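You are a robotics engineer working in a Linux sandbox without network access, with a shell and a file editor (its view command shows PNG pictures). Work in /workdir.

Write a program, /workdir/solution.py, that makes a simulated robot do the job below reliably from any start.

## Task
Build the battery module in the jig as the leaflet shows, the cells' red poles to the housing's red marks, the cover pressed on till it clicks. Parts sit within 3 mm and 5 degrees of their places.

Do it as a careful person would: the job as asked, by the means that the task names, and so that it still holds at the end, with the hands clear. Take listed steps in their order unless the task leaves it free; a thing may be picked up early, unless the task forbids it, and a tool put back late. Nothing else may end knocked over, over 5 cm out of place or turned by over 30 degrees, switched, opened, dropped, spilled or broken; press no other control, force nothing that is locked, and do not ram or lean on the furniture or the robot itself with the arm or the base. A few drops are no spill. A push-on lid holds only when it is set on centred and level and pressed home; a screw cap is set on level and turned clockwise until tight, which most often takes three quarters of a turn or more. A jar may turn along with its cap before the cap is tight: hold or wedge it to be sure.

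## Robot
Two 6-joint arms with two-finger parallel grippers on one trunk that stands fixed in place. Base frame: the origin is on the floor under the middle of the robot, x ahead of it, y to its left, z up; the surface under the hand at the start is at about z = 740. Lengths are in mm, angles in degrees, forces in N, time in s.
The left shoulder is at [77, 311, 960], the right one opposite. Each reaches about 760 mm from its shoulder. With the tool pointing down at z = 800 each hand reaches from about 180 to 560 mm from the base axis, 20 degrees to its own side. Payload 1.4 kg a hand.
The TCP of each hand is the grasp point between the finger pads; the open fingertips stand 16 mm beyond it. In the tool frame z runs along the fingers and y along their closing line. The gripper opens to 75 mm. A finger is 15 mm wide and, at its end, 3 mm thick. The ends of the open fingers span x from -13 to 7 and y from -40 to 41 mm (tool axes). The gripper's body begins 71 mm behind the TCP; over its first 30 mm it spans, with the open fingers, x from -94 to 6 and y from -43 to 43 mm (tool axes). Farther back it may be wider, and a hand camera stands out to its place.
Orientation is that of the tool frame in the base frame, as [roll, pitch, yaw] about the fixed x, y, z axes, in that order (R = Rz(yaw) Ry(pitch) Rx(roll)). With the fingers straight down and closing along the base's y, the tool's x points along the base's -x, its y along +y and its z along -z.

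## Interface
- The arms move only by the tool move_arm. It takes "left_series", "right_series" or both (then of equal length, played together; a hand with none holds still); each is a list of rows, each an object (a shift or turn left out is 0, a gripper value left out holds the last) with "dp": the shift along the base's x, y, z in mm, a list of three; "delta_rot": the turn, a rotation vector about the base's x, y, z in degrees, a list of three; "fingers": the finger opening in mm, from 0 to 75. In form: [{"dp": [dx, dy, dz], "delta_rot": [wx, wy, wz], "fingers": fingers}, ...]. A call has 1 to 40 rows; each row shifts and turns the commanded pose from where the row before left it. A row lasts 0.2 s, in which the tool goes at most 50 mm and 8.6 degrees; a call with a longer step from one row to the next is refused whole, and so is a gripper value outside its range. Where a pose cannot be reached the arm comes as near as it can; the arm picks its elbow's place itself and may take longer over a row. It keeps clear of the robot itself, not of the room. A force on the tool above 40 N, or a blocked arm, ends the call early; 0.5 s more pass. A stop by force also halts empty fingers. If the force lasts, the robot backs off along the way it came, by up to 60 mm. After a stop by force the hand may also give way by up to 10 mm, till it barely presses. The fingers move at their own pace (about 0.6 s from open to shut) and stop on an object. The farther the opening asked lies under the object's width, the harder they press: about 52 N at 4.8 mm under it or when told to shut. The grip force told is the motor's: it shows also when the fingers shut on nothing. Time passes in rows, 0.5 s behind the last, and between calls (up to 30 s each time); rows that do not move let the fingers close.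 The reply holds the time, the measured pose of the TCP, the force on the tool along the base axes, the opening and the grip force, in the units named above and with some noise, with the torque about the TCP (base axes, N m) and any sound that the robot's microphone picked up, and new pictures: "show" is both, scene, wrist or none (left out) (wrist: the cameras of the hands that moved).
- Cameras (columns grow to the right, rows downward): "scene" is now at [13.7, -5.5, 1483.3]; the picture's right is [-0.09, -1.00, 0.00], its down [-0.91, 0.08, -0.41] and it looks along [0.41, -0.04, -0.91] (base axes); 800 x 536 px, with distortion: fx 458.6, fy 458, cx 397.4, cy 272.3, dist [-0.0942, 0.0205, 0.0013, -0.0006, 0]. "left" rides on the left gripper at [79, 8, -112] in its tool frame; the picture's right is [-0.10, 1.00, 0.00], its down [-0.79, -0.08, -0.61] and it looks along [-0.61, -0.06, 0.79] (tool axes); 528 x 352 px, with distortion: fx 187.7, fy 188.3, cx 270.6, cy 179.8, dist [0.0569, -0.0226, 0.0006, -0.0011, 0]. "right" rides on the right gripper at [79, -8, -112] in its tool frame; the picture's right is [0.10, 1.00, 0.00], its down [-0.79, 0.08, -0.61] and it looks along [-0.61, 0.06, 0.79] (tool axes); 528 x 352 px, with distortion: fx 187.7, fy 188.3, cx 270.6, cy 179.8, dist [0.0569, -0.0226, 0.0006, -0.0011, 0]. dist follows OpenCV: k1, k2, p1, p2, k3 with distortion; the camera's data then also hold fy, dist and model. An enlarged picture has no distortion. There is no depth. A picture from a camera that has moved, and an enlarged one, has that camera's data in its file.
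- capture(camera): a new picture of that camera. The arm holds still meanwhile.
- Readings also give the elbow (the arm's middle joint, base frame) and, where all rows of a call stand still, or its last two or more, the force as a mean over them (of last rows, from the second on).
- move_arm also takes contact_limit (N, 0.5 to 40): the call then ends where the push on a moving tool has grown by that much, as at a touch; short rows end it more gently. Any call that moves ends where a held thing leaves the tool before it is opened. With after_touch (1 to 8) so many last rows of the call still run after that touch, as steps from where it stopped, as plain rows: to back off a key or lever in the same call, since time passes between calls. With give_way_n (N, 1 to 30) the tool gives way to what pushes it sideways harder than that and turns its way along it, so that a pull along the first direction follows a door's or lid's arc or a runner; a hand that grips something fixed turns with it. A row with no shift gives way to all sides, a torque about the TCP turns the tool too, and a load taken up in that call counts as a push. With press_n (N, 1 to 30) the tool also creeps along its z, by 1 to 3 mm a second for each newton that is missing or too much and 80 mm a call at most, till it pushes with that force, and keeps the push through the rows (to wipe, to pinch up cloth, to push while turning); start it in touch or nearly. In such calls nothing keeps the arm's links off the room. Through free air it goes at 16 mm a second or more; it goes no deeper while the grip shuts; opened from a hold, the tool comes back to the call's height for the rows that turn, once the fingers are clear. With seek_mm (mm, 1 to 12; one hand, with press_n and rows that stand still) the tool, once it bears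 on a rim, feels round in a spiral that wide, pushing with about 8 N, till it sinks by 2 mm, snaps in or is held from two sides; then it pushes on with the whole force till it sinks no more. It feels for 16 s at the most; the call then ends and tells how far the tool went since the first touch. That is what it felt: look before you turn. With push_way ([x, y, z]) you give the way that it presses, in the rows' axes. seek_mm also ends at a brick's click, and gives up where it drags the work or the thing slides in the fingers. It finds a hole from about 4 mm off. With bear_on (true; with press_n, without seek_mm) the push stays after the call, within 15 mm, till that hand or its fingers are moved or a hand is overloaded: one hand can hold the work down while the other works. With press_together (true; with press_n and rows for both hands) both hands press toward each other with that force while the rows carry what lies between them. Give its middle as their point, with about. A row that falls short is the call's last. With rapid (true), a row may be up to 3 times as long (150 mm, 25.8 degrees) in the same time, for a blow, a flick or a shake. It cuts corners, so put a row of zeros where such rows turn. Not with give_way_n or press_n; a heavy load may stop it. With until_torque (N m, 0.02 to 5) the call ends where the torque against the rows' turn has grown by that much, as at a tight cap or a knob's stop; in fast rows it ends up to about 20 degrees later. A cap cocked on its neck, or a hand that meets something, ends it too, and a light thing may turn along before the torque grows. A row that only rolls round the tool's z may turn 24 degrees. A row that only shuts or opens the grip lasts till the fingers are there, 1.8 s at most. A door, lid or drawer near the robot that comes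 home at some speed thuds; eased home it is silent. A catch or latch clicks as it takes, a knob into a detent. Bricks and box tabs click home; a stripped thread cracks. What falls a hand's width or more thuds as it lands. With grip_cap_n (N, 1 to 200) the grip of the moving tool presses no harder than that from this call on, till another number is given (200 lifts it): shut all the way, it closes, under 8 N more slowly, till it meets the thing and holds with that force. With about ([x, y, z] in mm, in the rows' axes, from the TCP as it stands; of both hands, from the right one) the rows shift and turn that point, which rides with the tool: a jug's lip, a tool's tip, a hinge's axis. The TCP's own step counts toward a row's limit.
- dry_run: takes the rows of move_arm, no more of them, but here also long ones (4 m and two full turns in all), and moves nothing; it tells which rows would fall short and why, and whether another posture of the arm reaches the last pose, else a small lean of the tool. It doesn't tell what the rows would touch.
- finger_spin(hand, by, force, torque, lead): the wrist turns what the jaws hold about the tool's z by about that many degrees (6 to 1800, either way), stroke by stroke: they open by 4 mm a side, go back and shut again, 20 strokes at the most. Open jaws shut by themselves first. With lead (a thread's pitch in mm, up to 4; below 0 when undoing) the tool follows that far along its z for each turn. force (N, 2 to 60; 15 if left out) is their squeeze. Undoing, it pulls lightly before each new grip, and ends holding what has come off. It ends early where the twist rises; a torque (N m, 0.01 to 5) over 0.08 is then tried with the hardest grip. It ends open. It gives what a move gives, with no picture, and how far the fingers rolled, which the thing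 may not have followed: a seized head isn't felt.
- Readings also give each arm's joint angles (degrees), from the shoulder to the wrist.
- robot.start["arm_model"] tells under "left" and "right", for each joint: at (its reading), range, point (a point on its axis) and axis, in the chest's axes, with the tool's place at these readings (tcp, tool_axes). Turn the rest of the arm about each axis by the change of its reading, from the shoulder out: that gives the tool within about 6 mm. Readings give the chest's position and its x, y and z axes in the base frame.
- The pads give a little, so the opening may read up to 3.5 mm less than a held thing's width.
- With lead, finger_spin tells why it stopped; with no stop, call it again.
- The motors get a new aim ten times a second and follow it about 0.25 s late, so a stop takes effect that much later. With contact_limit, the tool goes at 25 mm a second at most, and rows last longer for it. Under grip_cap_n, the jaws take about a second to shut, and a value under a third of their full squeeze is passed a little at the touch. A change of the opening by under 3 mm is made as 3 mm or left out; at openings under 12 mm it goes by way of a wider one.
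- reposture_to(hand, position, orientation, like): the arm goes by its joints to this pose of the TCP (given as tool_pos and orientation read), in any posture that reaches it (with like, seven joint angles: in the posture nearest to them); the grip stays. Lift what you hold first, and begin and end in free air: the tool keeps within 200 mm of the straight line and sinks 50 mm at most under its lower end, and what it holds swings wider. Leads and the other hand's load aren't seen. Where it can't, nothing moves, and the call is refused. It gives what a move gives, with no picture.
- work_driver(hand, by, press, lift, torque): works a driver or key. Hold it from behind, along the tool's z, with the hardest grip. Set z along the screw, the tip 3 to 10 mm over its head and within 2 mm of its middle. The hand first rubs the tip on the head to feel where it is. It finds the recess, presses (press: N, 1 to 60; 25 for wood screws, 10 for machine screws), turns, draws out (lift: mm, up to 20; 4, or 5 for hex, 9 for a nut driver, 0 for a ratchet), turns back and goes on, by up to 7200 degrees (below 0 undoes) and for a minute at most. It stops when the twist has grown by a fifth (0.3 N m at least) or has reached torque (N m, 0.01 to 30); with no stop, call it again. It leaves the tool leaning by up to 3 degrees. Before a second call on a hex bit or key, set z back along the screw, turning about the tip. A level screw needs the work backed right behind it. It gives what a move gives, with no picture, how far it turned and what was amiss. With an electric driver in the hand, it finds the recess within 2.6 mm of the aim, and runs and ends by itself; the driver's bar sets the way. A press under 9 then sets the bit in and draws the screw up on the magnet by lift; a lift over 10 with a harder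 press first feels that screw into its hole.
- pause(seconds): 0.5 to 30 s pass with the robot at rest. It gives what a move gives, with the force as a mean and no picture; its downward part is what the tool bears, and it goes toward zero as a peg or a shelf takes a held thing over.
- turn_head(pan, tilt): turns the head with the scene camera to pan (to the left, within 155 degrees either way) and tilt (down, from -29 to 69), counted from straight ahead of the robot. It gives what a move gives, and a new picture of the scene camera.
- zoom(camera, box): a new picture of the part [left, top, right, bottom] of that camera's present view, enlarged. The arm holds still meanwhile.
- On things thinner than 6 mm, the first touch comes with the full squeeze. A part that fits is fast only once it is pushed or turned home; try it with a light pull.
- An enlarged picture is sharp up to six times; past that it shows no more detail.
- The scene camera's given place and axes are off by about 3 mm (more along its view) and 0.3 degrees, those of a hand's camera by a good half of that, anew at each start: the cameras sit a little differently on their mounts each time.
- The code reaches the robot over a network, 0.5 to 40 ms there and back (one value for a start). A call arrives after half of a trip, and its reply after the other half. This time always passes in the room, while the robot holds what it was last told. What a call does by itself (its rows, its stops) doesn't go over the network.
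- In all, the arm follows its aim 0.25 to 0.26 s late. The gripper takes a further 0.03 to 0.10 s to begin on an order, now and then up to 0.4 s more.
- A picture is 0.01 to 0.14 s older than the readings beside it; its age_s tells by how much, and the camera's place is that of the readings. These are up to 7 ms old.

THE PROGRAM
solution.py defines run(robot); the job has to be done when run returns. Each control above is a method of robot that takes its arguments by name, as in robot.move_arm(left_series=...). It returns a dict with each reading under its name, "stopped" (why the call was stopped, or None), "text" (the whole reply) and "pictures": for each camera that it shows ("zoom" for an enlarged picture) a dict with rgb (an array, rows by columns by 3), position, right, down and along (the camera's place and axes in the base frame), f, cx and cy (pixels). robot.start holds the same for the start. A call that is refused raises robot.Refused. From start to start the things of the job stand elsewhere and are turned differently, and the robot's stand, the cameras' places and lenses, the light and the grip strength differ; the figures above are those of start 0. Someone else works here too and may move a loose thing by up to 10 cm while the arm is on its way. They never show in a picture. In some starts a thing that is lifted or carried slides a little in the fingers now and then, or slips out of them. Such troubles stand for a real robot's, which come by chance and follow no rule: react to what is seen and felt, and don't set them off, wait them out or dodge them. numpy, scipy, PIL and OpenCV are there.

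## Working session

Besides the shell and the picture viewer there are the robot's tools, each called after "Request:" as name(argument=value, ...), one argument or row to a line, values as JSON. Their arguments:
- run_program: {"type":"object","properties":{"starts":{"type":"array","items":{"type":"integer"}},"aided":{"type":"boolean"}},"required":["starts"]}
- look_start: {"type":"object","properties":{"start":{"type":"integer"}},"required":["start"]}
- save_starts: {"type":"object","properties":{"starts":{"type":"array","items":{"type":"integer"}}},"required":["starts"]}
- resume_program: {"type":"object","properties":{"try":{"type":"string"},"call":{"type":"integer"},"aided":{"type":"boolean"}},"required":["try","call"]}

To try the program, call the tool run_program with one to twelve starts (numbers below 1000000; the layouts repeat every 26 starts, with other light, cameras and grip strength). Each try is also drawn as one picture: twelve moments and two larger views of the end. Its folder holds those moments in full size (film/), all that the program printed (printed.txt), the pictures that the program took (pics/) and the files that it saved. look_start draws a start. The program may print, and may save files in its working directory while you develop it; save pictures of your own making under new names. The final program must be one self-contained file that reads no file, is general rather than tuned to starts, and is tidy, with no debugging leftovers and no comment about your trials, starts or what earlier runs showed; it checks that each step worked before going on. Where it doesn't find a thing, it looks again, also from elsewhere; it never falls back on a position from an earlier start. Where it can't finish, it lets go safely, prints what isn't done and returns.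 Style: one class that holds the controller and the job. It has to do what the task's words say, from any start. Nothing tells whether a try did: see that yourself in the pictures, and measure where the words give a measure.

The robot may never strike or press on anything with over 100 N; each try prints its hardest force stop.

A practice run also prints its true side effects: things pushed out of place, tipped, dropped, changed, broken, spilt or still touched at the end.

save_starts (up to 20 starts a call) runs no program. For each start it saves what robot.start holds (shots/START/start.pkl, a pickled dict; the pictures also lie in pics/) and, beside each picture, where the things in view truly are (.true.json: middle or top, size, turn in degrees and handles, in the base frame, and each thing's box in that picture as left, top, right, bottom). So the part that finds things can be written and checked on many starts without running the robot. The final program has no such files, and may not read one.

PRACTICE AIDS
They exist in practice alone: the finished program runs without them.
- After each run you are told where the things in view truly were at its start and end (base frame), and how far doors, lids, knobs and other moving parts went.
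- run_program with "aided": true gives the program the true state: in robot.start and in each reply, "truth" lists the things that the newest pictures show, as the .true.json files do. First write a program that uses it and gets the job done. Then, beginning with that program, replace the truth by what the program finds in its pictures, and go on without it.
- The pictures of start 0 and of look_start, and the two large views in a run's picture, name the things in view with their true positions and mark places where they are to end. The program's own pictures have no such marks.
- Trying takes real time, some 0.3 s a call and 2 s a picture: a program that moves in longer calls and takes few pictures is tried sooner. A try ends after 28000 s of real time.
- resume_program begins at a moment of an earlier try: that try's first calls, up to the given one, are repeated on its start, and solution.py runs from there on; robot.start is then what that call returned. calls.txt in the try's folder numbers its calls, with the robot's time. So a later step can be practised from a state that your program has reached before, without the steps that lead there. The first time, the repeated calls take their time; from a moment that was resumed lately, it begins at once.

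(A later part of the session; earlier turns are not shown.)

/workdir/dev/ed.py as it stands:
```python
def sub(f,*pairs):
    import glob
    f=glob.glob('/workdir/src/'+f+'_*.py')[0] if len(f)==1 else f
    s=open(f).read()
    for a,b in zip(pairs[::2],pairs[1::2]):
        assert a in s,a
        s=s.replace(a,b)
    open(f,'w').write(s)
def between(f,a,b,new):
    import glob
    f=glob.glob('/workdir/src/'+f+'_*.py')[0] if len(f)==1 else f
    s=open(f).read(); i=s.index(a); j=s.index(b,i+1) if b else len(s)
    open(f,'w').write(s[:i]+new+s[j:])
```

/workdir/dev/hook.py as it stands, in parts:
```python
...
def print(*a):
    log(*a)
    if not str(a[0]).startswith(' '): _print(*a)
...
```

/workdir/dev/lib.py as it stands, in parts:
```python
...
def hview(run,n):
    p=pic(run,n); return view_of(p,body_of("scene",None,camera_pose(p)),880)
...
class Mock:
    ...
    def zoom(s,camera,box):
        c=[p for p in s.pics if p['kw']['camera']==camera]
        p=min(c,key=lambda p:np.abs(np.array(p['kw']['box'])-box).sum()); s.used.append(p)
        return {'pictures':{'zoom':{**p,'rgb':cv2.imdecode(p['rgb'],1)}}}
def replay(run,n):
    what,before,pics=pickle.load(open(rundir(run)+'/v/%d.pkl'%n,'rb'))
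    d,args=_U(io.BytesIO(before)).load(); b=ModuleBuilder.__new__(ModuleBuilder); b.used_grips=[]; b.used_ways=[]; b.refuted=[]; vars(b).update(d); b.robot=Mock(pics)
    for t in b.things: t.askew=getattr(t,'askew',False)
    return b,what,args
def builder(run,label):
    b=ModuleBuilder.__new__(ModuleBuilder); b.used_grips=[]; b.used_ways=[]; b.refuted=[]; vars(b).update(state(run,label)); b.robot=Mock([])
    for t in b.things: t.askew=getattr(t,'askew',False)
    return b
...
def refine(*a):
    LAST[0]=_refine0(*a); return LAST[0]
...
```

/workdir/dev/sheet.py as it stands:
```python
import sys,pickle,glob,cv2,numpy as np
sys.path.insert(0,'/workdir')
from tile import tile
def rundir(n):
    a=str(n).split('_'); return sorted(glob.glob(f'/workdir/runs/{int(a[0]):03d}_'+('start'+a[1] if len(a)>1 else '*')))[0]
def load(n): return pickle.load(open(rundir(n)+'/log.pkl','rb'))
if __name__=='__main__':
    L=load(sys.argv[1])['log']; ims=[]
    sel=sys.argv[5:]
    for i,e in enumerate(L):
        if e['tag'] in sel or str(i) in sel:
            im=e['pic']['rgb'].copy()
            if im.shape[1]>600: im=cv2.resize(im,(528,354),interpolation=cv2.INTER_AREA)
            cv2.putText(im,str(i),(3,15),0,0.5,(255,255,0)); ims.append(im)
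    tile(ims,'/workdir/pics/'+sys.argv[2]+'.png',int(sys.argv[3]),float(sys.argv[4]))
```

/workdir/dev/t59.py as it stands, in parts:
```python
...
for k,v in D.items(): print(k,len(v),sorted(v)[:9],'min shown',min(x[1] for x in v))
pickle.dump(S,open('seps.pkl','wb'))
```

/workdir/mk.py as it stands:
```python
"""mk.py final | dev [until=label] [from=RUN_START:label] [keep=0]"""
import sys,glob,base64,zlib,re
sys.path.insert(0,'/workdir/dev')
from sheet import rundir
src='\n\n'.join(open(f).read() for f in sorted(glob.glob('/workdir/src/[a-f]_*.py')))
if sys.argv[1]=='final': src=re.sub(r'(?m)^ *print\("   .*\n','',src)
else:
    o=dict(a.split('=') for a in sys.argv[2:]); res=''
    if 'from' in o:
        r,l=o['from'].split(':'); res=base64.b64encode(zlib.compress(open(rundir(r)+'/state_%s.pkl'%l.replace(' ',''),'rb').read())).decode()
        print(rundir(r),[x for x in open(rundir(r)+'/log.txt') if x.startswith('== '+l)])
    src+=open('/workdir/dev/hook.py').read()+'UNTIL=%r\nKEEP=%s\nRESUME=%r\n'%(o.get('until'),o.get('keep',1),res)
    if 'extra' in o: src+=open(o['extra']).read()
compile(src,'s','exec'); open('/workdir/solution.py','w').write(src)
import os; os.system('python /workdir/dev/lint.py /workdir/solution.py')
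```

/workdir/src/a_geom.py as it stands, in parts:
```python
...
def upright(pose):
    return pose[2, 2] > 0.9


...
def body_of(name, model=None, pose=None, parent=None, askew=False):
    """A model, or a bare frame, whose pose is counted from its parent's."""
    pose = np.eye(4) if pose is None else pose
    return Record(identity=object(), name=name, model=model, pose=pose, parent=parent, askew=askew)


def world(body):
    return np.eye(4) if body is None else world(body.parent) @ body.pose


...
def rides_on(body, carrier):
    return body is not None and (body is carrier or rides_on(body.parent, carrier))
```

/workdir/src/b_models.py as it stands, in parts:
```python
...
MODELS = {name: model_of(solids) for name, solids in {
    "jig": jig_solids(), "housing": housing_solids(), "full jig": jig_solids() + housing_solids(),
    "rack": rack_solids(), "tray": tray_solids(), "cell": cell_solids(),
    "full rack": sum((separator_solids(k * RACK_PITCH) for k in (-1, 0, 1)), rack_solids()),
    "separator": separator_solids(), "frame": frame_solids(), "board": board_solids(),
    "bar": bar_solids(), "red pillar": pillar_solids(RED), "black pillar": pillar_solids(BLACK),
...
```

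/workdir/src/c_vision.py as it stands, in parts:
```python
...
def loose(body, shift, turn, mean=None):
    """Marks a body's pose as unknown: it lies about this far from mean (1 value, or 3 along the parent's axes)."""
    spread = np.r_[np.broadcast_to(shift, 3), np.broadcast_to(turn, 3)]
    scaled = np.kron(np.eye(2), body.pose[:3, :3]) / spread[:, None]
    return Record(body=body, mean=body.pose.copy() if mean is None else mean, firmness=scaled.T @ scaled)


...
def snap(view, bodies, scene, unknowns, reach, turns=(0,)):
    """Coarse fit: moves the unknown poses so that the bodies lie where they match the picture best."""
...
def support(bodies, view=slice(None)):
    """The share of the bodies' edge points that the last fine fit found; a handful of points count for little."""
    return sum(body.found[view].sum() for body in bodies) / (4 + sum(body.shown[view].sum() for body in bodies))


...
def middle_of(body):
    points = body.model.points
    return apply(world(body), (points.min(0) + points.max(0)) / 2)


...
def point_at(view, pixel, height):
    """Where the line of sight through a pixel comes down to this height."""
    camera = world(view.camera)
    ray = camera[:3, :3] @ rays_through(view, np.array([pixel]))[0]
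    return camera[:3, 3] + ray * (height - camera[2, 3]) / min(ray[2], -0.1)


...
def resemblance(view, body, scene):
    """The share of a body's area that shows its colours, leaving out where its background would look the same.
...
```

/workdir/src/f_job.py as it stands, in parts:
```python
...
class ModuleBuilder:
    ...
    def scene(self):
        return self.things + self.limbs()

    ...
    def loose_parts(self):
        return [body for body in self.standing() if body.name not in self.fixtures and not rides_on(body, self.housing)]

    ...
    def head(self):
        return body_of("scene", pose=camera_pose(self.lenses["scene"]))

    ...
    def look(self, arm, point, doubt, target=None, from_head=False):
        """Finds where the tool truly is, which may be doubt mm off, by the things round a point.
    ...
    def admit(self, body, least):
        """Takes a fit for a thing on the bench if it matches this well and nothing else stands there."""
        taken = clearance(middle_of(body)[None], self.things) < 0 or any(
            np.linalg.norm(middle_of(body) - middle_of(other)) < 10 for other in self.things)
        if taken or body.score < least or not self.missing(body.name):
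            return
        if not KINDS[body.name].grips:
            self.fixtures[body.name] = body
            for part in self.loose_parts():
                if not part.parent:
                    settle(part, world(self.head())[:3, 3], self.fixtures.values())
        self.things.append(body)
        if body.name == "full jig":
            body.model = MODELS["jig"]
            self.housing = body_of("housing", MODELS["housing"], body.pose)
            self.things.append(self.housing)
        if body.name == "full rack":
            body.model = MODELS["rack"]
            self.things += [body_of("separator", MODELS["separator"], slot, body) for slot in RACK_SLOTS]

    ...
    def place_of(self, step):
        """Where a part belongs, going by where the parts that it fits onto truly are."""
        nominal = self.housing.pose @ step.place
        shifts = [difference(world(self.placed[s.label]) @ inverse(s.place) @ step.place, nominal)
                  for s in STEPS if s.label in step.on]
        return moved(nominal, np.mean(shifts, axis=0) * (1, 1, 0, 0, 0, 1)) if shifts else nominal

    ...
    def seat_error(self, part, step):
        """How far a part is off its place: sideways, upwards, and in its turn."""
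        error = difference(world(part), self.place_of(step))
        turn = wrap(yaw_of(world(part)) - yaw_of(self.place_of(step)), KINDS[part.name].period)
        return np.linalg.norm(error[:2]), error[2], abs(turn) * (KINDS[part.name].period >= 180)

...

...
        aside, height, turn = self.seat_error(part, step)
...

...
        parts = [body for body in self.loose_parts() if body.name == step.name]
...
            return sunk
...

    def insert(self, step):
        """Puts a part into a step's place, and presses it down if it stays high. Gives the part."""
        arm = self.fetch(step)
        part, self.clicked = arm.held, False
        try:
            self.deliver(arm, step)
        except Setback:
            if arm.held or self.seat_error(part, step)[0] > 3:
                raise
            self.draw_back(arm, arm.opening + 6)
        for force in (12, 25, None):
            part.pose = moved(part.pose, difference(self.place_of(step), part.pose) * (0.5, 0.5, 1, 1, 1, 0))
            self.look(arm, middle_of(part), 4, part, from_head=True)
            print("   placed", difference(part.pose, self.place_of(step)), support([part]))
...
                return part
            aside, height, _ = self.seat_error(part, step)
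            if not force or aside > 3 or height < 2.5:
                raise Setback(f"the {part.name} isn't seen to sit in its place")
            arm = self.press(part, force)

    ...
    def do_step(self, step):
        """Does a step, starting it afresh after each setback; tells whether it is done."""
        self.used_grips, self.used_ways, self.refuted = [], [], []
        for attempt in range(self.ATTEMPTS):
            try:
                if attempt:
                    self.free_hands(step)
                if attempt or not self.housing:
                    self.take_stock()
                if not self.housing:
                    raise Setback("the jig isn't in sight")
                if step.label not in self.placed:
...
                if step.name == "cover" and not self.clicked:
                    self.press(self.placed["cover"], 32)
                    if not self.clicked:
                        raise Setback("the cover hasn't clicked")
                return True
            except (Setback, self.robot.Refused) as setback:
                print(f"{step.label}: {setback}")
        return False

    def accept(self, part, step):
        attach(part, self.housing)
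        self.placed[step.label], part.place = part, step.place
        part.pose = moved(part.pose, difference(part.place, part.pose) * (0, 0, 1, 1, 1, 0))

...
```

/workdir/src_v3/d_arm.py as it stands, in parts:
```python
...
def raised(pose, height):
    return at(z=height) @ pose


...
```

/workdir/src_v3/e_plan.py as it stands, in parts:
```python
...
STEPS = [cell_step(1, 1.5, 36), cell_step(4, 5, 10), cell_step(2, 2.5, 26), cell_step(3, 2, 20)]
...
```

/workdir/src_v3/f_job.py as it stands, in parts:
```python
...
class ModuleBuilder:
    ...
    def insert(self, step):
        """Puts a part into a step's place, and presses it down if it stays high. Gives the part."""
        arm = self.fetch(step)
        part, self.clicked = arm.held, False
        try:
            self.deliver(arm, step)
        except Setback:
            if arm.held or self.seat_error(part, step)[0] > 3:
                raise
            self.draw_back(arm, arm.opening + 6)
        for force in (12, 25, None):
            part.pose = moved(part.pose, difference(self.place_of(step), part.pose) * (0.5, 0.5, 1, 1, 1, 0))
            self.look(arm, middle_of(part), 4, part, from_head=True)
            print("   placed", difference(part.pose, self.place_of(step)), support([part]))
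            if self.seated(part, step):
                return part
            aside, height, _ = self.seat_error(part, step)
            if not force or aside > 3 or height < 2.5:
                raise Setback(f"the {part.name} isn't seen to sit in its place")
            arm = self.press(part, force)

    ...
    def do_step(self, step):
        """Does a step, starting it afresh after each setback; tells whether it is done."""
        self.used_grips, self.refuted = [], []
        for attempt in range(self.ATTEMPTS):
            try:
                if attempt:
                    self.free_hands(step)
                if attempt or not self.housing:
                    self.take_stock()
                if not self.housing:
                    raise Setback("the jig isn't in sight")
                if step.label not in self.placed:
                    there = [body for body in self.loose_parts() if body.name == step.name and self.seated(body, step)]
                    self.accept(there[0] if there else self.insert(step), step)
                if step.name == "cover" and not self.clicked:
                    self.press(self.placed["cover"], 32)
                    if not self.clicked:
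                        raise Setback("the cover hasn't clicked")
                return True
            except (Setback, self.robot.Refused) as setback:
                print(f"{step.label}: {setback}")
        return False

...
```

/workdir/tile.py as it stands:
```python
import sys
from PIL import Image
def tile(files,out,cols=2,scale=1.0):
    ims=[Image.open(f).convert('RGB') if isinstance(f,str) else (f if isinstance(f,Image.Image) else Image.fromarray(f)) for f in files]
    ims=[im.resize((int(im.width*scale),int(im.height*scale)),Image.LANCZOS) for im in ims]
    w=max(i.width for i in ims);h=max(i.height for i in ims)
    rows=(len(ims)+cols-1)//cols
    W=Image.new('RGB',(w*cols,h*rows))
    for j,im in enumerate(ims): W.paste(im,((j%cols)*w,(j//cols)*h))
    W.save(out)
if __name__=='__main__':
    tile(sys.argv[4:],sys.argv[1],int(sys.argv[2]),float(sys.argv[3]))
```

```bash
cd /workdir/dev && python - <<'E'
from ed import *
between('f','    def seated(','    def insert(','''    def shows(self, camera, part):
        """Whether a part's colours show where it is taken to be."""
        others = [body for body in self.scene() if body not in self.loose_parts()]
        return resemblance(self.zoom(camera, middle_of(part), 100), part, others) > 0.25

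    def seated(self, camera, part, step):
        """Whether a part is seen to sit in a step's place. Where little of its outline shows, its colours tell."""
        aside, height, turn = self.seat_error(part, step)
        in_place = upright(world(part)) and aside < 3 and height < 2.5 and turn < 5
        return in_place and (support([part]) > 0.35 or (part.shown.sum() < 60 and self.shows(camera, part)))

    def already_there(self, step):
        """The part that has got into a step's place in spite of a setback, if any."""
        parts = [body for body in self.loose_parts() if body.name == step.name]
        sunk = body_of(step.name, MODELS[step.name], self.place_of(step))
        if step.drop and self.shows(self.head(), sunk):
            same = [body for body in parts if self.seat_error(body, step)[0] < 25]
            self.things = [body for body in self.things if body not in same] + [sunk]
            return sunk
        return next((body for body in parts if self.seated(self.head(), body, step)), None)

''')
sub('f','''            if self.seated(part, step):
                return part
''','''            if step.drop:  # its slot leaves it no way to go but up and down
                part.pose = raised(self.place_of(step), max(0, self.seat_error(part, step)[1]))
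            if self.seated(arm.camera, part, step):
                return part
''','''                    there = [body for body in self.loose_parts() if body.name == step.name and self.seated(body, step)]
                    self.accept(there[0] if there else self.insert(step), step)
''','''                    self.accept((attempt and self.already_there(step)) or self.insert(step), step)
''')
E
cat > t61.py <<'E'
from lib import *
from multiprocessing import Pool
S=[('40_'+r.split('start')[1],n,l) for r,n,l in pickle.load(open('seps.pkl','rb')) if r.startswith('040')]
def one(a):
    run,n,lab=a; b,what,(arm,point,doubt,part,fh)=replay(run,n); step=[s for s in STEPS if s.label==lab][0]
    b.look(arm,point,doubt,part,fh); v=LAST[0][0].view; part.pose=b.place_of(step)
    return resemblance(v,part,[t for t in b.scene() if t not in b.loose_parts()]),b.seated(arm.camera,part,step),b.shows(arm.camera,part)
with Pool(2) as p: R=np.array(p.map(one,S))
print(np.sort(R[:,0])[:8],R[:,1:].sum(0),len(R))
# head check on start 115, arms parked
b=builder('40_63','frame'); v=[hview('52_115',n) for n in range(796,806)]
v=min(v,key=lambda v:np.linalg.norm(point_at(v,v.centre,800)[:2]-(515,-50)))
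H=b.housing; ins=[t for t in b.things if rides_on(t,H) and t.name!='separator']
snap(v,ins,ins,[loose(H,(9,9,.1),(.1,.1,1))],30); refine([v],ins,ins,[loose(H,(5,5,.1),(.1,.1,1))]); print(support(ins))
print([round(resemblance(v,body_of('separator',MODELS['separator'],b.place_of(s)),ins),2) for s in STEPS[4:7]])
E
OMP_NUM_THREADS=1 python t61.py
```

```text
[0.5  0.55 0.55 0.57 0.58 0.59 0.59 0.59] [36. 36.] 36
0.6440944881889764
[np.float64(0.6), np.float64(0.68), np.float64(0.0)]
```

```bash
cd /workdir && python mk.py final && cp solution.py final_v4.py && awk 'length>120' solution.py; python mk.py dev; for d in runs/052_*; do [ $d = runs/052_start115 ] || rm -rf $d/pics; done
```

```text
(no output)
```

Request:
run_program(
  starts=[115,119,120,121,122,123,130,131,132,133,134,135],
)

```text
start 115: the program ran to its end; ended at 1161 s after 1494 calls; force stops 0; side effects: none; picture: runs/053_start115/film.png
truly, at the start (base frame, mm): prismatic cell middle [403.0, 246.0, 783.0], turned -121.0 degrees; prismatic cell middle [511.0, 243.0, 783.0], turned -77.0 degrees; prismatic cell middle [502.0, 155.0, 783.0], turned -108.0 degrees; prismatic cell middle [474.0, 96.0, 783.0], turned -110.0 degrees; cell separator middle [620.0, 231.0, 777.0], turned -90.0 degrees; cell separator middle [620.0, 184.0, 777.0], turned -90.0 degrees; cell separator middle [620.0, 139.0, 777.0], turned -90.0 degrees; pole frame middle [607.0, -234.0, 746.0], turned -89.0 degrees; sense board middle [529.0, -245.0, 762.0], turned -90.0 degrees; bus bar middle [487.0, -234.0, 757.0], turned -87.0 degrees; bus bar middle [486.0, -296.0, 757.0], turned -89.0 degrees; bus bar middle [489.0, -361.0, 757.0], turned -79.0 degrees; red terminal pillar middle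 [529.0, -330.0, 764.0], turned -90.0 degrees; black terminal pillar middle [529.0, -380.0, 764.0], turned -90.0 degrees; vented cover middle [623.0, -418.0, 777.0], turned -102.0 degrees
truly, at the end (base frame, mm): prismatic cell middle [516.0, -37.0, 795.0], turned 90.0 degrees; prismatic cell middle [515.0, -91.0, 795.0], turned 90.0 degrees; prismatic cell middle [516.0, -10.0, 795.0], turned -90.0 degrees; pole frame middle [516.0, -51.0, 830.0], turned -90.0 degrees; sense board middle [516.0, -51.0, 834.0], turned -90.0 degrees; bus bar middle [533.0, -23.0, 836.0], turned -90.0 degrees; bus bar middle [532.0, -78.0, 836.0], turned -91.0 degrees; bus bar middle [499.0, -50.0, 836.0], turned -90.0 degrees; red terminal pillar middle [499.0, -10.0, 844.0], turned 6.0 degrees; black terminal pillar middle [498.0, -92.0, 844.0], turned 10.0 degrees; vented cover middle [515.0, -50.0, 829.0], turned -90.0 degrees
The module is built and its cover has clicked.

start 119: the program ran to its end; ended at 1261 s after 1549 calls; force stops 0; side effects: none; picture: runs/053_start119/film.png
truly, at the start (base frame, mm): prismatic cell middle [462.0, 278.0, 783.0], turned -61.0 degrees; prismatic cell middle [506.0, 205.0, 783.0], turned -92.0 degrees; prismatic cell middle [414.0, 52.0, 783.0], turned -121.0 degrees; prismatic cell middle [512.0, 108.0, 783.0], turned -105.0 degrees; cell separator middle [620.0, 231.0, 777.0], turned -90.0 degrees; cell separator middle [620.0, 184.0, 777.0], turned -90.0 degrees; cell separator middle [620.0, 139.0, 777.0], turned -90.0 degrees; pole frame middle [648.0, -217.0, 746.0], turned -68.0 degrees; sense board middle [529.0, -245.0, 762.0], turned -90.0 degrees; bus bar middle [495.0, -233.0, 757.0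], turned -91.0 degrees; bus bar middle [487.0, -302.0, 757.0], turned -73.0 degrees; bus bar middle [479.0, -368.0, 757.0], turned -84.0 degrees; red terminal pillar middle [529.0, -330.0, 764.0], turned -90.0 degrees; black terminal pillar middle [529.0, -380.0, 764.0], turned -90.0 degrees; vented cover middle [627.0, -388.0, 777.0], turned -107.0 degrees
truly, at the end (base frame, mm): prismatic cell middle [516.0, -64.0, 795.0], turned -90.0 degrees; prismatic cell middle [516.0, -37.0, 795.0], turned 90.0 degrees; prismatic cell middle [516.0, -10.0, 795.0], turned -90.0 degrees; prismatic cell middle [516.0, -91.0, 795.0], turned 90.0 degrees; pole frame middle [516.0, -50.0, 830.0], turned 90.0 degrees; sense board middle [516.0, -51.0, 834.0], turned -90.0 degrees; bus bar middle [533.0, -23.0, 836.0], turned -90.0 degrees; bus bar middle [533.0, -77.0, 836.0], turned -89.0 degrees; bus bar middle [499.0, -50.0, 836.0], turned -90.0 degrees; red terminal pillar middle [500.0, -10.0, 844.0], turned 6.0 degrees; black terminal pillar middle [499.0, -90.0, 844.0], turned 8.0 degrees; vented cover middle [515.0, -50.0, 829.0], turned -90.0 degrees
The module is built and its cover has clicked.

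start 120: the program ran to its end; ended at 1228 s after 1585 calls; force stops 0; side effects: none; picture: runs/053_start120/film.png
truly, at the start (base frame, mm): prismatic cell middle [362.0, 272.0, 783.0], turned -118.0 degrees; prismatic cell middle [486.0, 235.0, 783.0], turned -61.0 degrees; prismatic cell middle [421.0, 92.0, 783.0], turned -84.0 degrees; prismatic cell middle [406.0, 32.0, 783.0], turned -94.0 degrees; cell separator middle [620.0, 231.0, 777.0], turned -90.0 degrees; cell separator middle [620.0, 184.0, 777.0], turned -90.0 degrees; cell separator middle [620.0, 139.0, 777.0], turned -90.0 degrees; pole frame middle [639.0, -204.0, 746.0], turned -65.0 degrees; sense board middle [529.0, -245.0, 762.0], turned -90.0 degrees; bus bar middle [490.0, -219.0, 757.0], turned -97.0 degrees; bus bar middle [491.0, -281.0, 757.0], turned -82.0 degrees; bus bar middle [478.0, -360.0, 757.0], turned -89.0 degrees; red terminal pillar middle [529.0, -330.0, 764.0], turned -90.0 degrees; black terminal pillar middle [529.0, -380.0, 764.0], turned -90.0 degrees; vented cover middle [704.0, -401.0, 777.0], turned -80.0 degrees
truly, at the end (base frame, mm): prismatic cell middle [516.0, -64.0, 795.0], turned -90.0 degrees; prismatic cell middle [516.0, -37.0, 795.0], turned 90.0 degrees; prismatic cell middle [516.0, -91.0, 795.0], turned 90.0 degrees; prismatic cell middle [516.0, -10.0, 795.0], turned -90.0 degrees; pole frame middle [516.0, -51.0, 830.0], turned 90.0 degrees; sense board middle [516.0, -51.0, 834.0], turned -90.0 degrees; bus bar middle [533.0, -23.0, 836.0], turned -89.0 degrees; bus bar middle [534.0, -77.0, 836.0], turned -90.0 degrees; bus bar middle [500.0, -50.0, 836.0], turned -90.0 degrees; red terminal pillar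 middle [500.0, -10.0, 844.0], turned 5.0 degrees; black terminal pillar middle [499.0, -91.0, 844.0], turned 15.0 degrees; vented cover middle [515.0, -50.0, 829.0], turned -90.0 degrees
The module is built and its cover has clicked.

start 121: the program ran to its end; ended at 1318 s after 1684 calls; force stops 0; side effects: none; picture: runs/053_start121/film.png
truly, at the start (base frame, mm): prismatic cell middle [428.0, 265.0, 783.0], turned -86.0 degrees; prismatic cell middle [387.0, 199.0, 783.0], turned -127.0 degrees; prismatic cell middle [461.0, 204.0, 783.0], turned -112.0 degrees; prismatic cell middle [493.0, 112.0, 783.0], turned -100.0 degrees; cell separator middle [620.0, 231.0, 777.0], turned -90.0 degrees; cell separator middle [620.0, 184.0, 777.0], turned -90.0 degrees; cell separator middle [620.0, 139.0, 777.0], turned -90.0 degrees; pole frame middle [621.0, -265.0, 746.0], turned -92.0 degrees; sense board middle [529.0, -245.0, 762.0], turned -90.0 degrees; bus bar middle [489.0, -227.0, 757.0], turned -94.0 degrees; bus bar middle [493.0, -295.0, 757.0], turned -97.0 degrees; bus bar middle [493.0, -369.0, 757.0], turned -92.0 degrees; red terminal pillar middle [529.0, -330.0, 764.0], turned -90.0 degrees; black terminal pillar middle [529.0, -380.0, 764.0], turned -90.0 degrees; vented cover middle [631.0, -421.0, 777.0], turned -102.0 degrees
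truly, at the end (base frame, mm): prismatic cell middle [516.0, -37.0, 795.0], turned 90.0 degrees; prismatic cell middle [516.0, -91.0, 795.0], turned 90.0 degrees; prismatic cell middle [516.0, -63.0, 795.0], turned -90.0 degrees; prismatic cell middle [516.0, -10.0, 795.0], turned -90.0 degrees; pole frame middle [516.0, -50.0, 830.0], turned 90.0 degrees; sense board middle [516.0, -51.0, 834.0], turned -90.0 degrees; bus bar middle [534.0, -23.0, 836.0], turned -90.0 degrees; bus bar middle [534.0, -77.0, 836.0], turned -90.0 degrees; bus bar middle [499.0, -50.0, 836.0], turned -90.0 degrees; red terminal pillar middle [499.0, -9.0, 844.0], turned 8.0 degrees; black terminal pillar middle [499.0, -91.0, 844.0], turned 10.0 degrees; vented cover middle [515.0, -50.0, 829.0], turned -90.0 degrees
cell 2: the cell slipped out of the fingers
cell 2: the right arm stopped in row 1 (right hand): the held thing left the tool; the commanded pose is now the measured one
The module is built and its cover has clicked.

start 122: the program ran to its end; ended at 1352 s after 1719 calls; force stops 0; side effects: none; picture: runs/053_start122/film.png
truly, at the start (base frame, mm): prismatic cell middle [431.0, 325.0, 783.0], turned -61.0 degrees; prismatic cell middle [427.0, 245.0, 783.0], turned -91.0 degrees; prismatic cell middle [448.0, 162.0, 783.0], turned -79.0 degrees; prismatic cell middle [419.0, 67.0, 783.0], turned -62.0 degrees; cell separator middle [620.0, 231.0, 777.0], turned -90.0 degrees; cell separator middle [620.0, 184.0, 777.0], turned -90.0 degrees; cell separator middle [620.0, 139.0, 777.0], turned -90.0 degrees; pole frame middle [644.0, -208.0, 746.0], turned -95.0 degrees; sense board middle [529.0, -245.0, 762.0], turned -90.0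 degrees; bus bar middle [481.0, -228.0, 757.0], turned -88.0 degrees; bus bar middle [483.0, -302.0, 757.0], turned -101.0 degrees; bus bar middle [494.0, -373.0, 757.0], turned -94.0 degrees; red terminal pillar middle [529.0, -330.0, 764.0], turned -90.0 degrees; black terminal pillar middle [529.0, -380.0, 764.0], turned -90.0 degrees; vented cover middle [651.0, -382.0, 777.0], turned -106.0 degrees
truly, at the end (base frame, mm): prismatic cell middle [516.0, -63.0, 795.0], turned -90.0 degrees; prismatic cell middle [516.0, -37.0, 795.0], turned 90.0 degrees; prismatic cell middle [516.0, -90.0, 795.0], turned 90.0 degrees; prismatic cell middle [516.0, -10.0, 795.0], turned -90.0 degrees; pole frame middle [516.0, -51.0, 830.0], turned -90.0 degrees; sense board middle [517.0, -51.0, 834.0], turned -90.0 degrees; bus bar middle [533.0, -23.0, 836.0], turned -90.0 degrees; bus bar middle [533.0, -77.0, 836.0], turned -91.0 degrees; bus bar middle [498.0, -50.0, 836.0], turned -91.0 degrees; red terminal pillar middle [499.0, -9.0, 844.0], turned 8.0 degrees; black terminal pillar middle [499.0, -90.0, 844.0], turned 11.0 degrees; vented cover middle [515.0, -50.0, 829.0], turned -90.0 degrees
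The module is built and its cover has clicked.

start 123: the program ran to its end; ended at 1190 s after 1480 calls; force stops 0; side effects: none; picture: runs/053_start123/film.png
truly, at the start (base frame, mm): prismatic cell middle [504.0, 286.0, 783.0], turned -87.0 degrees; prismatic cell middle [466.0, 214.0, 783.0], turned -100.0 degrees; prismatic cell middle [396.0, 130.0, 783.0], turned -83.0 degrees; prismatic cell middle [463.0, 81.0, 783.0], turned -80.0 degrees; cell separator middle [620.0, 231.0, 777.0], turned -90.0 degrees; cell separator middle [620.0, 184.0, 777.0], turned -90.0 degrees; cell separator middle [620.0, 139.0, 777.0], turned -90.0 degrees; pole frame middle [644.0, -139.0, 746.0], turned -107.0 degrees; sense board middle [529.0, -245.0, 762.0], turned -90.0 degrees; bus bar middle [481.0, -225.0, 757.0], turned -91.0 degrees; bus bar middle [489.0, -310.0, 757.0], turned -93.0 degrees; bus bar middle [479.0, -367.0, 757.0], turned -90.0 degrees; red terminal pillar middle [529.0, -330.0, 764.0], turned -90.0 degrees; black terminal pillar middle [529.0, -380.0, 764.0], turned -90.0 degrees; vented cover middle [621.0, -385.0, 777.0], turned -120.0 degrees
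truly, at the end (base frame, mm): prismatic cell middle [516.0, -37.0, 795.0], turned 89.0 degrees; prismatic cell middle [516.0, -90.0, 795.0], turned 90.0 degrees; prismatic cell middle [516.0, -10.0, 795.0], turned -90.0 degrees; pole frame middle [516.0, -51.0, 830.0], turned -90.0 degrees; sense board middle [517.0, -51.0, 834.0], turned -90.0 degrees; bus bar middle [533.0, -24.0, 836.0], turned -90.0 degrees; bus bar middle [533.0, -77.0, 836.0], turned -89.0 degrees; bus bar middle [499.0, -50.0, 836.0], turned -90.0 degrees; red terminal pillar middle [499.0, -10.0, 844.0], turned 9.0 degrees; black terminal pillar middle [500.0, -90.0, 844.0], turned 11.0 degrees; vented cover middle [515.0, -50.0, 829.0], turned -90.0 degrees
The module is built and its cover has clicked.

start 130: the program ran to its end; ended at 1248 s after 1555 calls; force stops 0; side effects: none; picture: runs/053_start130/film.png
truly, at the start (base frame, mm): prismatic cell middle [519.0, 278.0, 783.0], turned -116.0 degrees; prismatic cell middle [395.0, 202.0, 783.0], turned -117.0 degrees; prismatic cell middle [371.0, 62.0, 783.0], turned -69.0 degrees; prismatic cell middle [461.0, 120.0, 783.0], turned -109.0 degrees; cell separator middle [620.0, 231.0, 777.0], turned -90.0 degrees; cell separator middle [620.0, 184.0, 777.0], turned -90.0 degrees; cell separator middle [620.0, 139.0, 777.0], turned -90.0 degrees; pole frame middle [630.0, -196.0, 746.0], turned -92.0 degrees; sense board middle [529.0, -245.0, 762.0], turned -90.0 degrees; bus bar middle [490.0, -237.0, 757.0], turned -91.0 degrees; bus bar middle [479.0, -295.0, 757.0], turned -90.0 degrees; bus bar middle [482.0, -361.0, 757.0], turned -93.0 degrees; red terminal pillar middle [529.0, -330.0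, 764.0], turned -90.0 degrees; black terminal pillar middle [529.0, -380.0, 764.0], turned -90.0 degrees; vented cover middle [693.0, -406.0, 777.0], turned -74.0 degrees; four-cell housing middle [515.0, -50.0, 799.0], turned -90.0 degrees
truly, at the end (base frame, mm): prismatic cell middle [516.0, -37.0, 795.0], turned 90.0 degrees; prismatic cell middle [516.0, -9.0, 795.0], turned -90.0 degrees; prismatic cell middle [516.0, -90.0, 795.0], turned 90.0 degrees; cell separator middle [516.0, -77.0, 793.0], turned -90.0 degrees; cell separator middle [515.0, -50.0, 793.0], turned -90.0 degrees; cell separator middle [516.0, -23.0, 793.0], turned -90.0 degrees; pole frame middle [516.0, -51.0, 830.0], turned -90.0 degrees; sense board middle [516.0, -51.0, 834.0], turned -90.0 degrees; bus bar middle [533.0, -23.0, 836.0], turned -90.0 degrees; bus bar middle [533.0, -77.0, 836.0], turned -90.0 degrees; bus bar middle [499.0, -50.0, 836.0], turned -90.0 degrees; red terminal pillar middle [500.0, -9.0, 844.0], turned 0.0 degrees; black terminal pillar middle [500.0, -90.0, 844.0], turned 5.0 degrees; vented cover middle [515.0, -50.0, 829.0], turned -90.0 degrees
The module is built and its cover has clicked.

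start 131: the program ran to its end; ended at 1249 s after 1599 calls; force stops 0; side effects: none; picture: runs/053_start131/film.png
truly, at the start (base frame, mm): prismatic cell middle [392.0, 166.0, 783.0], turned -67.0 degrees; prismatic cell middle [470.0, 215.0, 783.0], turned -82.0 degrees; prismatic cell middle [501.0, 146.0, 783.0], turned -83.0 degrees; prismatic cell middle [390.0, 14.0, 783.0], turned -122.0 degrees; cell separator middle [620.0, 231.0, 777.0], turned -90.0 degrees; cell separator middle [620.0, 184.0, 777.0], turned -90.0 degrees; cell separator middle [620.0, 139.0, 777.0], turned -90.0 degrees; pole frame middle [625.0, -158.0, 746.0], turned -93.0 degrees; sense board middle [529.0, -245.0, 762.0], turned -90.0 degrees; bus bar middle [495.0, -229.0, 757.0], turned -98.0 degrees; bus bar middle [479.0, -295.0, 757.0], turned -90.0 degrees; bus bar middle [489.0, -361.0, 757.0], turned -109.0 degrees; red terminal pillar middle [529.0, -330.0, 764.0], turned -90.0 degrees; black terminal pillar middle [529.0, -380.0, 764.0], turned -90.0 degrees; vented cover middle [753.0, -309.0, 777.0], turned -65.0 degrees
truly, at the end (base frame, mm): prismatic cell middle [516.0, -90.0, 795.0], turned 90.0 degrees; prismatic cell middle [516.0, -64.0, 795.0], turned -90.0 degrees; prismatic cell middle [516.0, -37.0, 795.0], turned 90.0 degrees; prismatic cell middle [516.0, -9.0, 795.0], turned -90.0 degrees; pole frame middle [516.0, -50.0, 830.0], turned -90.0 degrees; sense board middle [516.0, -50.0, 834.0], turned -90.0 degrees; bus bar middle [534.0, -23.0, 836.0], turned -90.0 degrees; bus bar middle [534.0, -77.0, 836.0], turned -90.0 degrees; bus bar middle [500.0, -51.0, 836.0], turned -90.0 degrees; red terminal pillar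 middle [499.0, -9.0, 844.0], turned 5.0 degrees; black terminal pillar middle [500.0, -90.0, 844.0], turned 14.0 degrees; vented cover middle [515.0, -50.0, 829.0], turned -90.0 degrees
The module is built and its cover has clicked.

start 132: the program ran to its end; ended at 1271 s after 1617 calls; force stops 0; side effects: none; picture: runs/053_start132/film.png
truly, at the start (base frame, mm): prismatic cell middle [487.0, 331.0, 783.0], turned -64.0 degrees; prismatic cell middle [497.0, 231.0, 783.0], turned -109.0 degrees; prismatic cell middle [409.0, 177.0, 783.0], turned -66.0 degrees; prismatic cell middle [533.0, 121.0, 783.0], turned -96.0 degrees; cell separator middle [620.0, 231.0, 777.0], turned -90.0 degrees; cell separator middle [620.0, 184.0, 777.0], turned -90.0 degrees; cell separator middle [620.0, 139.0, 777.0], turned -90.0 degrees; pole frame middle [626.0, -174.0, 746.0], turned -100.0 degrees; sense board middle [529.0, -245.0, 762.0], turned -90.0 degrees; bus bar middle [487.0, -235.0, 757.0], turned -93.0 degrees; bus bar middle [481.0, -300.0, 757.0], turned -91.0 degrees; bus bar middle [493.0, -364.0, 757.0], turned -82.0 degrees; red terminal pillar middle [529.0, -330.0, 764.0], turned -90.0 degrees; black terminal pillar middle [529.0, -380.0, 764.0], turned -90.0 degrees; vented cover middle [713.0, -345.0, 777.0], turned -85.0 degrees
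truly, at the end (base frame, mm): prismatic cell middle [516.0, -64.0, 795.0], turned -90.0 degrees; prismatic cell middle [516.0, -37.0, 795.0], turned 90.0 degrees; prismatic cell middle [516.0, -9.0, 795.0], turned -90.0 degrees; prismatic cell middle [516.0, -91.0, 795.0], turned 90.0 degrees; pole frame middle [516.0, -51.0, 830.0], turned -90.0 degrees; sense board middle [516.0, -51.0, 834.0], turned -90.0 degrees; bus bar middle [533.0, -23.0, 836.0], turned -91.0 degrees; bus bar middle [534.0, -78.0, 836.0], turned -90.0 degrees; bus bar middle [499.0, -50.0, 836.0], turned -90.0 degrees; red terminal pillar middle [500.0, -9.0, 844.0], turned 6.0 degrees; black terminal pillar middle [499.0, -91.0, 844.0], turned 10.0 degrees; vented cover middle [515.0, -50.0, 829.0], turned -90.0 degrees
The module is built and its cover has clicked.

start 133: the program ran to its end; ended at 1405 s after 1725 calls; force stops 0; side effects: none; picture: runs/053_start133/film.png
truly, at the start (base frame, mm): prismatic cell middle [398.0, 251.0, 783.0], turned -103.0 degrees; prismatic cell middle [515.0, 261.0, 783.0], turned -90.0 degrees; prismatic cell middle [470.0, 163.0, 783.0], turned -91.0 degrees; prismatic cell middle [524.0, 98.0, 783.0], turned -112.0 degrees; cell separator middle [620.0, 231.0, 777.0], turned -90.0 degrees; cell separator middle [620.0, 184.0, 777.0], turned -90.0 degrees; cell separator middle [620.0, 139.0, 777.0], turned -90.0 degrees; pole frame middle [640.0, -271.0, 746.0], turned -74.0 degrees; sense board middle [529.0, -245.0, 762.0], turned -90.0 degrees; bus bar middle [485.0, -223.0, 757.0], turned -95.0 degrees; bus bar middle [491.0, -297.0, 757.0], turned -80.0 degrees; bus bar middle [490.0, -358.0, 757.0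], turned -99.0 degrees; red terminal pillar middle [529.0, -330.0, 764.0], turned -90.0 degrees; black terminal pillar middle [529.0, -380.0, 764.0], turned -90.0 degrees; vented cover middle [655.0, -429.0, 777.0], turned -72.0 degrees
truly, at the end (base frame, mm): prismatic cell middle [516.0, -91.0, 795.0], turned 90.0 degrees; prismatic cell middle [516.0, -10.0, 795.0], turned -90.0 degrees; prismatic cell middle [516.0, -64.0, 795.0], turned -90.0 degrees; pole frame middle [516.0, -51.0, 830.0], turned 90.0 degrees; sense board middle [516.0, -51.0, 834.0], turned -90.0 degrees; bus bar middle [533.0, -23.0, 836.0], turned -90.0 degrees; bus bar middle [534.0, -77.0, 836.0], turned -90.0 degrees; bus bar middle [498.0, -50.0, 836.0], turned -90.0 degrees; red terminal pillar middle [499.0, -9.0, 844.0], turned 7.0 degrees; black terminal pillar middle [499.0, -91.0, 844.0], turned 11.0 degrees; vented cover middle [515.0, -50.0, 829.0], turned -90.0 degrees
cell 1: the cell slipped out of the fingers
The module is built and its cover has clicked.

start 134: the program ran to its end; ended at 1241 s after 1568 calls; force stops 0; side effects: none; picture: runs/053_start134/film.png
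truly, at the start (base frame, mm): prismatic cell middle [383.0, 286.0, 783.0], turned -89.0 degrees; prismatic cell middle [483.0, 205.0, 783.0], turned -85.0 degrees; prismatic cell middle [374.0, 133.0, 783.0], turned -104.0 degrees; prismatic cell middle [504.0, 135.0, 783.0], turned -95.0 degrees; cell separator middle [620.0, 231.0, 777.0], turned -90.0 degrees; cell separator middle [620.0, 184.0, 777.0], turned -90.0 degrees; cell separator middle [620.0, 139.0, 777.0], turned -90.0 degrees; pole frame middle [665.0, -217.0, 746.0], turned -57.0 degrees; sense board middle [529.0, -245.0, 762.0], turned -90.0 degrees; bus bar middle [496.0, -221.0, 757.0], turned -84.0 degrees; bus bar middle [490.0, -296.0, 757.0], turned -93.0 degrees; bus bar middle [494.0, -359.0, 757.0], turned -101.0 degrees; red terminal pillar middle [529.0, -330.0, 764.0], turned -90.0 degrees; black terminal pillar middle [529.0, -380.0, 764.0], turned -90.0 degrees; vented cover middle [667.0, -377.0, 777.0], turned -78.0 degrees; four-cell housing middle [515.0, -50.0, 799.0], turned -90.0 degrees
truly, at the end (base frame, mm): prismatic cell middle [516.0, -64.0, 795.0], turned -90.0 degrees; prismatic cell middle [516.0, -37.0, 795.0], turned 90.0 degrees; prismatic cell middle [516.0, -10.0, 795.0], turned -90.0 degrees; prismatic cell middle [516.0, -91.0, 795.0], turned 90.0 degrees; cell separator middle [515.0, -77.0, 793.0], turned -90.0 degrees; cell separator middle [516.0, -50.0, 793.0], turned -90.0 degrees; cell separator middle [515.0, -24.0, 793.0], turned -90.0 degrees; pole frame middle [516.0, -51.0, 830.0], turned 90.0 degrees; sense board middle [516.0, -51.0, 834.0], turned -90.0 degrees; bus bar middle [533.0, -23.0, 836.0], turned -90.0 degrees; bus bar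 middle [534.0, -78.0, 836.0], turned -90.0 degrees; bus bar middle [499.0, -50.0, 836.0], turned -90.0 degrees; red terminal pillar middle [499.0, -10.0, 844.0], turned 5.0 degrees; black terminal pillar middle [499.0, -91.0, 844.0], turned 12.0 degrees; vented cover middle [515.0, -50.0, 829.0], turned -90.0 degrees
The module is built and its cover has clicked.

start 135: the program ran to its end; ended at 1238 s after 1573 calls; force stops 0; side effects: none; picture: runs/053_start135/film.png
truly, at the start (base frame, mm): prismatic cell middle [412.0, 165.0, 783.0], turned -80.0 degrees; prismatic cell middle [456.0, 215.0, 783.0], turned -107.0 degrees; prismatic cell middle [515.0, 156.0, 783.0], turned -59.0 degrees; prismatic cell middle [413.0, 44.0, 783.0], turned -49.0 degrees; cell separator middle [620.0, 231.0, 777.0], turned -90.0 degrees; cell separator middle [620.0, 184.0, 777.0], turned -90.0 degrees; cell separator middle [620.0, 139.0, 777.0], turned -90.0 degrees; pole frame middle [617.0, -220.0, 746.0], turned -99.0 degrees; sense board middle [529.0, -245.0, 762.0], turned -90.0 degrees; bus bar middle [489.0, -222.0, 757.0], turned -92.0 degrees; bus bar middle [487.0, -281.0, 757.0], turned -92.0 degrees; bus bar middle [492.0, -364.0, 757.0], turned -89.0 degrees; red terminal pillar middle [529.0, -330.0, 764.0], turned -90.0 degrees; black terminal pillar middle [529.0, -380.0, 764.0], turned -90.0 degrees; vented cover middle [647.0, -380.0, 777.0], turned -100.0 degrees
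truly, at the end (base frame, mm): prismatic cell middle [516.0, -91.0, 795.0], turned 90.0 degrees; prismatic cell middle [516.0, -64.0, 795.0], turned -90.0 degrees; prismatic cell middle [516.0, -37.0, 795.0], turned 90.0 degrees; prismatic cell middle [516.0, -10.0, 795.0], turned -90.0 degrees; pole frame middle [516.0, -51.0, 830.0], turned -90.0 degrees; sense board middle [516.0, -52.0, 834.0], turned -90.0 degrees; bus bar middle [533.0, -23.0, 836.0], turned -90.0 degrees; bus bar middle [533.0, -77.0, 836.0], turned -90.0 degrees; bus bar middle [498.0, -50.0, 836.0], turned -90.0 degrees; red terminal pillar middle [499.0, -10.0, 844.0], turned 8.0 degrees; black terminal pillar middle [499.0, -91.0, 844.0], turned 12.0 degrees; vented cover middle [515.0, -50.0, 829.0], turned -90.0 degrees
The module is built and its cover has clicked.
```

```bash
cd /workdir && python mk.py final && diff solution.py final_v4.py && echo same; wc -l solution.py; grep -n "print(" solution.py | head -20; df -h . | tail -1; ls runs | tail -5
```

```text
same
1858 solution.py
1827:                print(f"{step.label}: {setback}")
1844:                print(f"withdrawing: {setback}")
1850:                print("Not done:", ", ".join(later.label for later in STEPS[k:]))
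1853:            print("The module is built and its cover has clicked.")
/dev/vda        252G   20G   62G  25% /
053_start131
053_start132
053_start133
053_start134
053_start135
```

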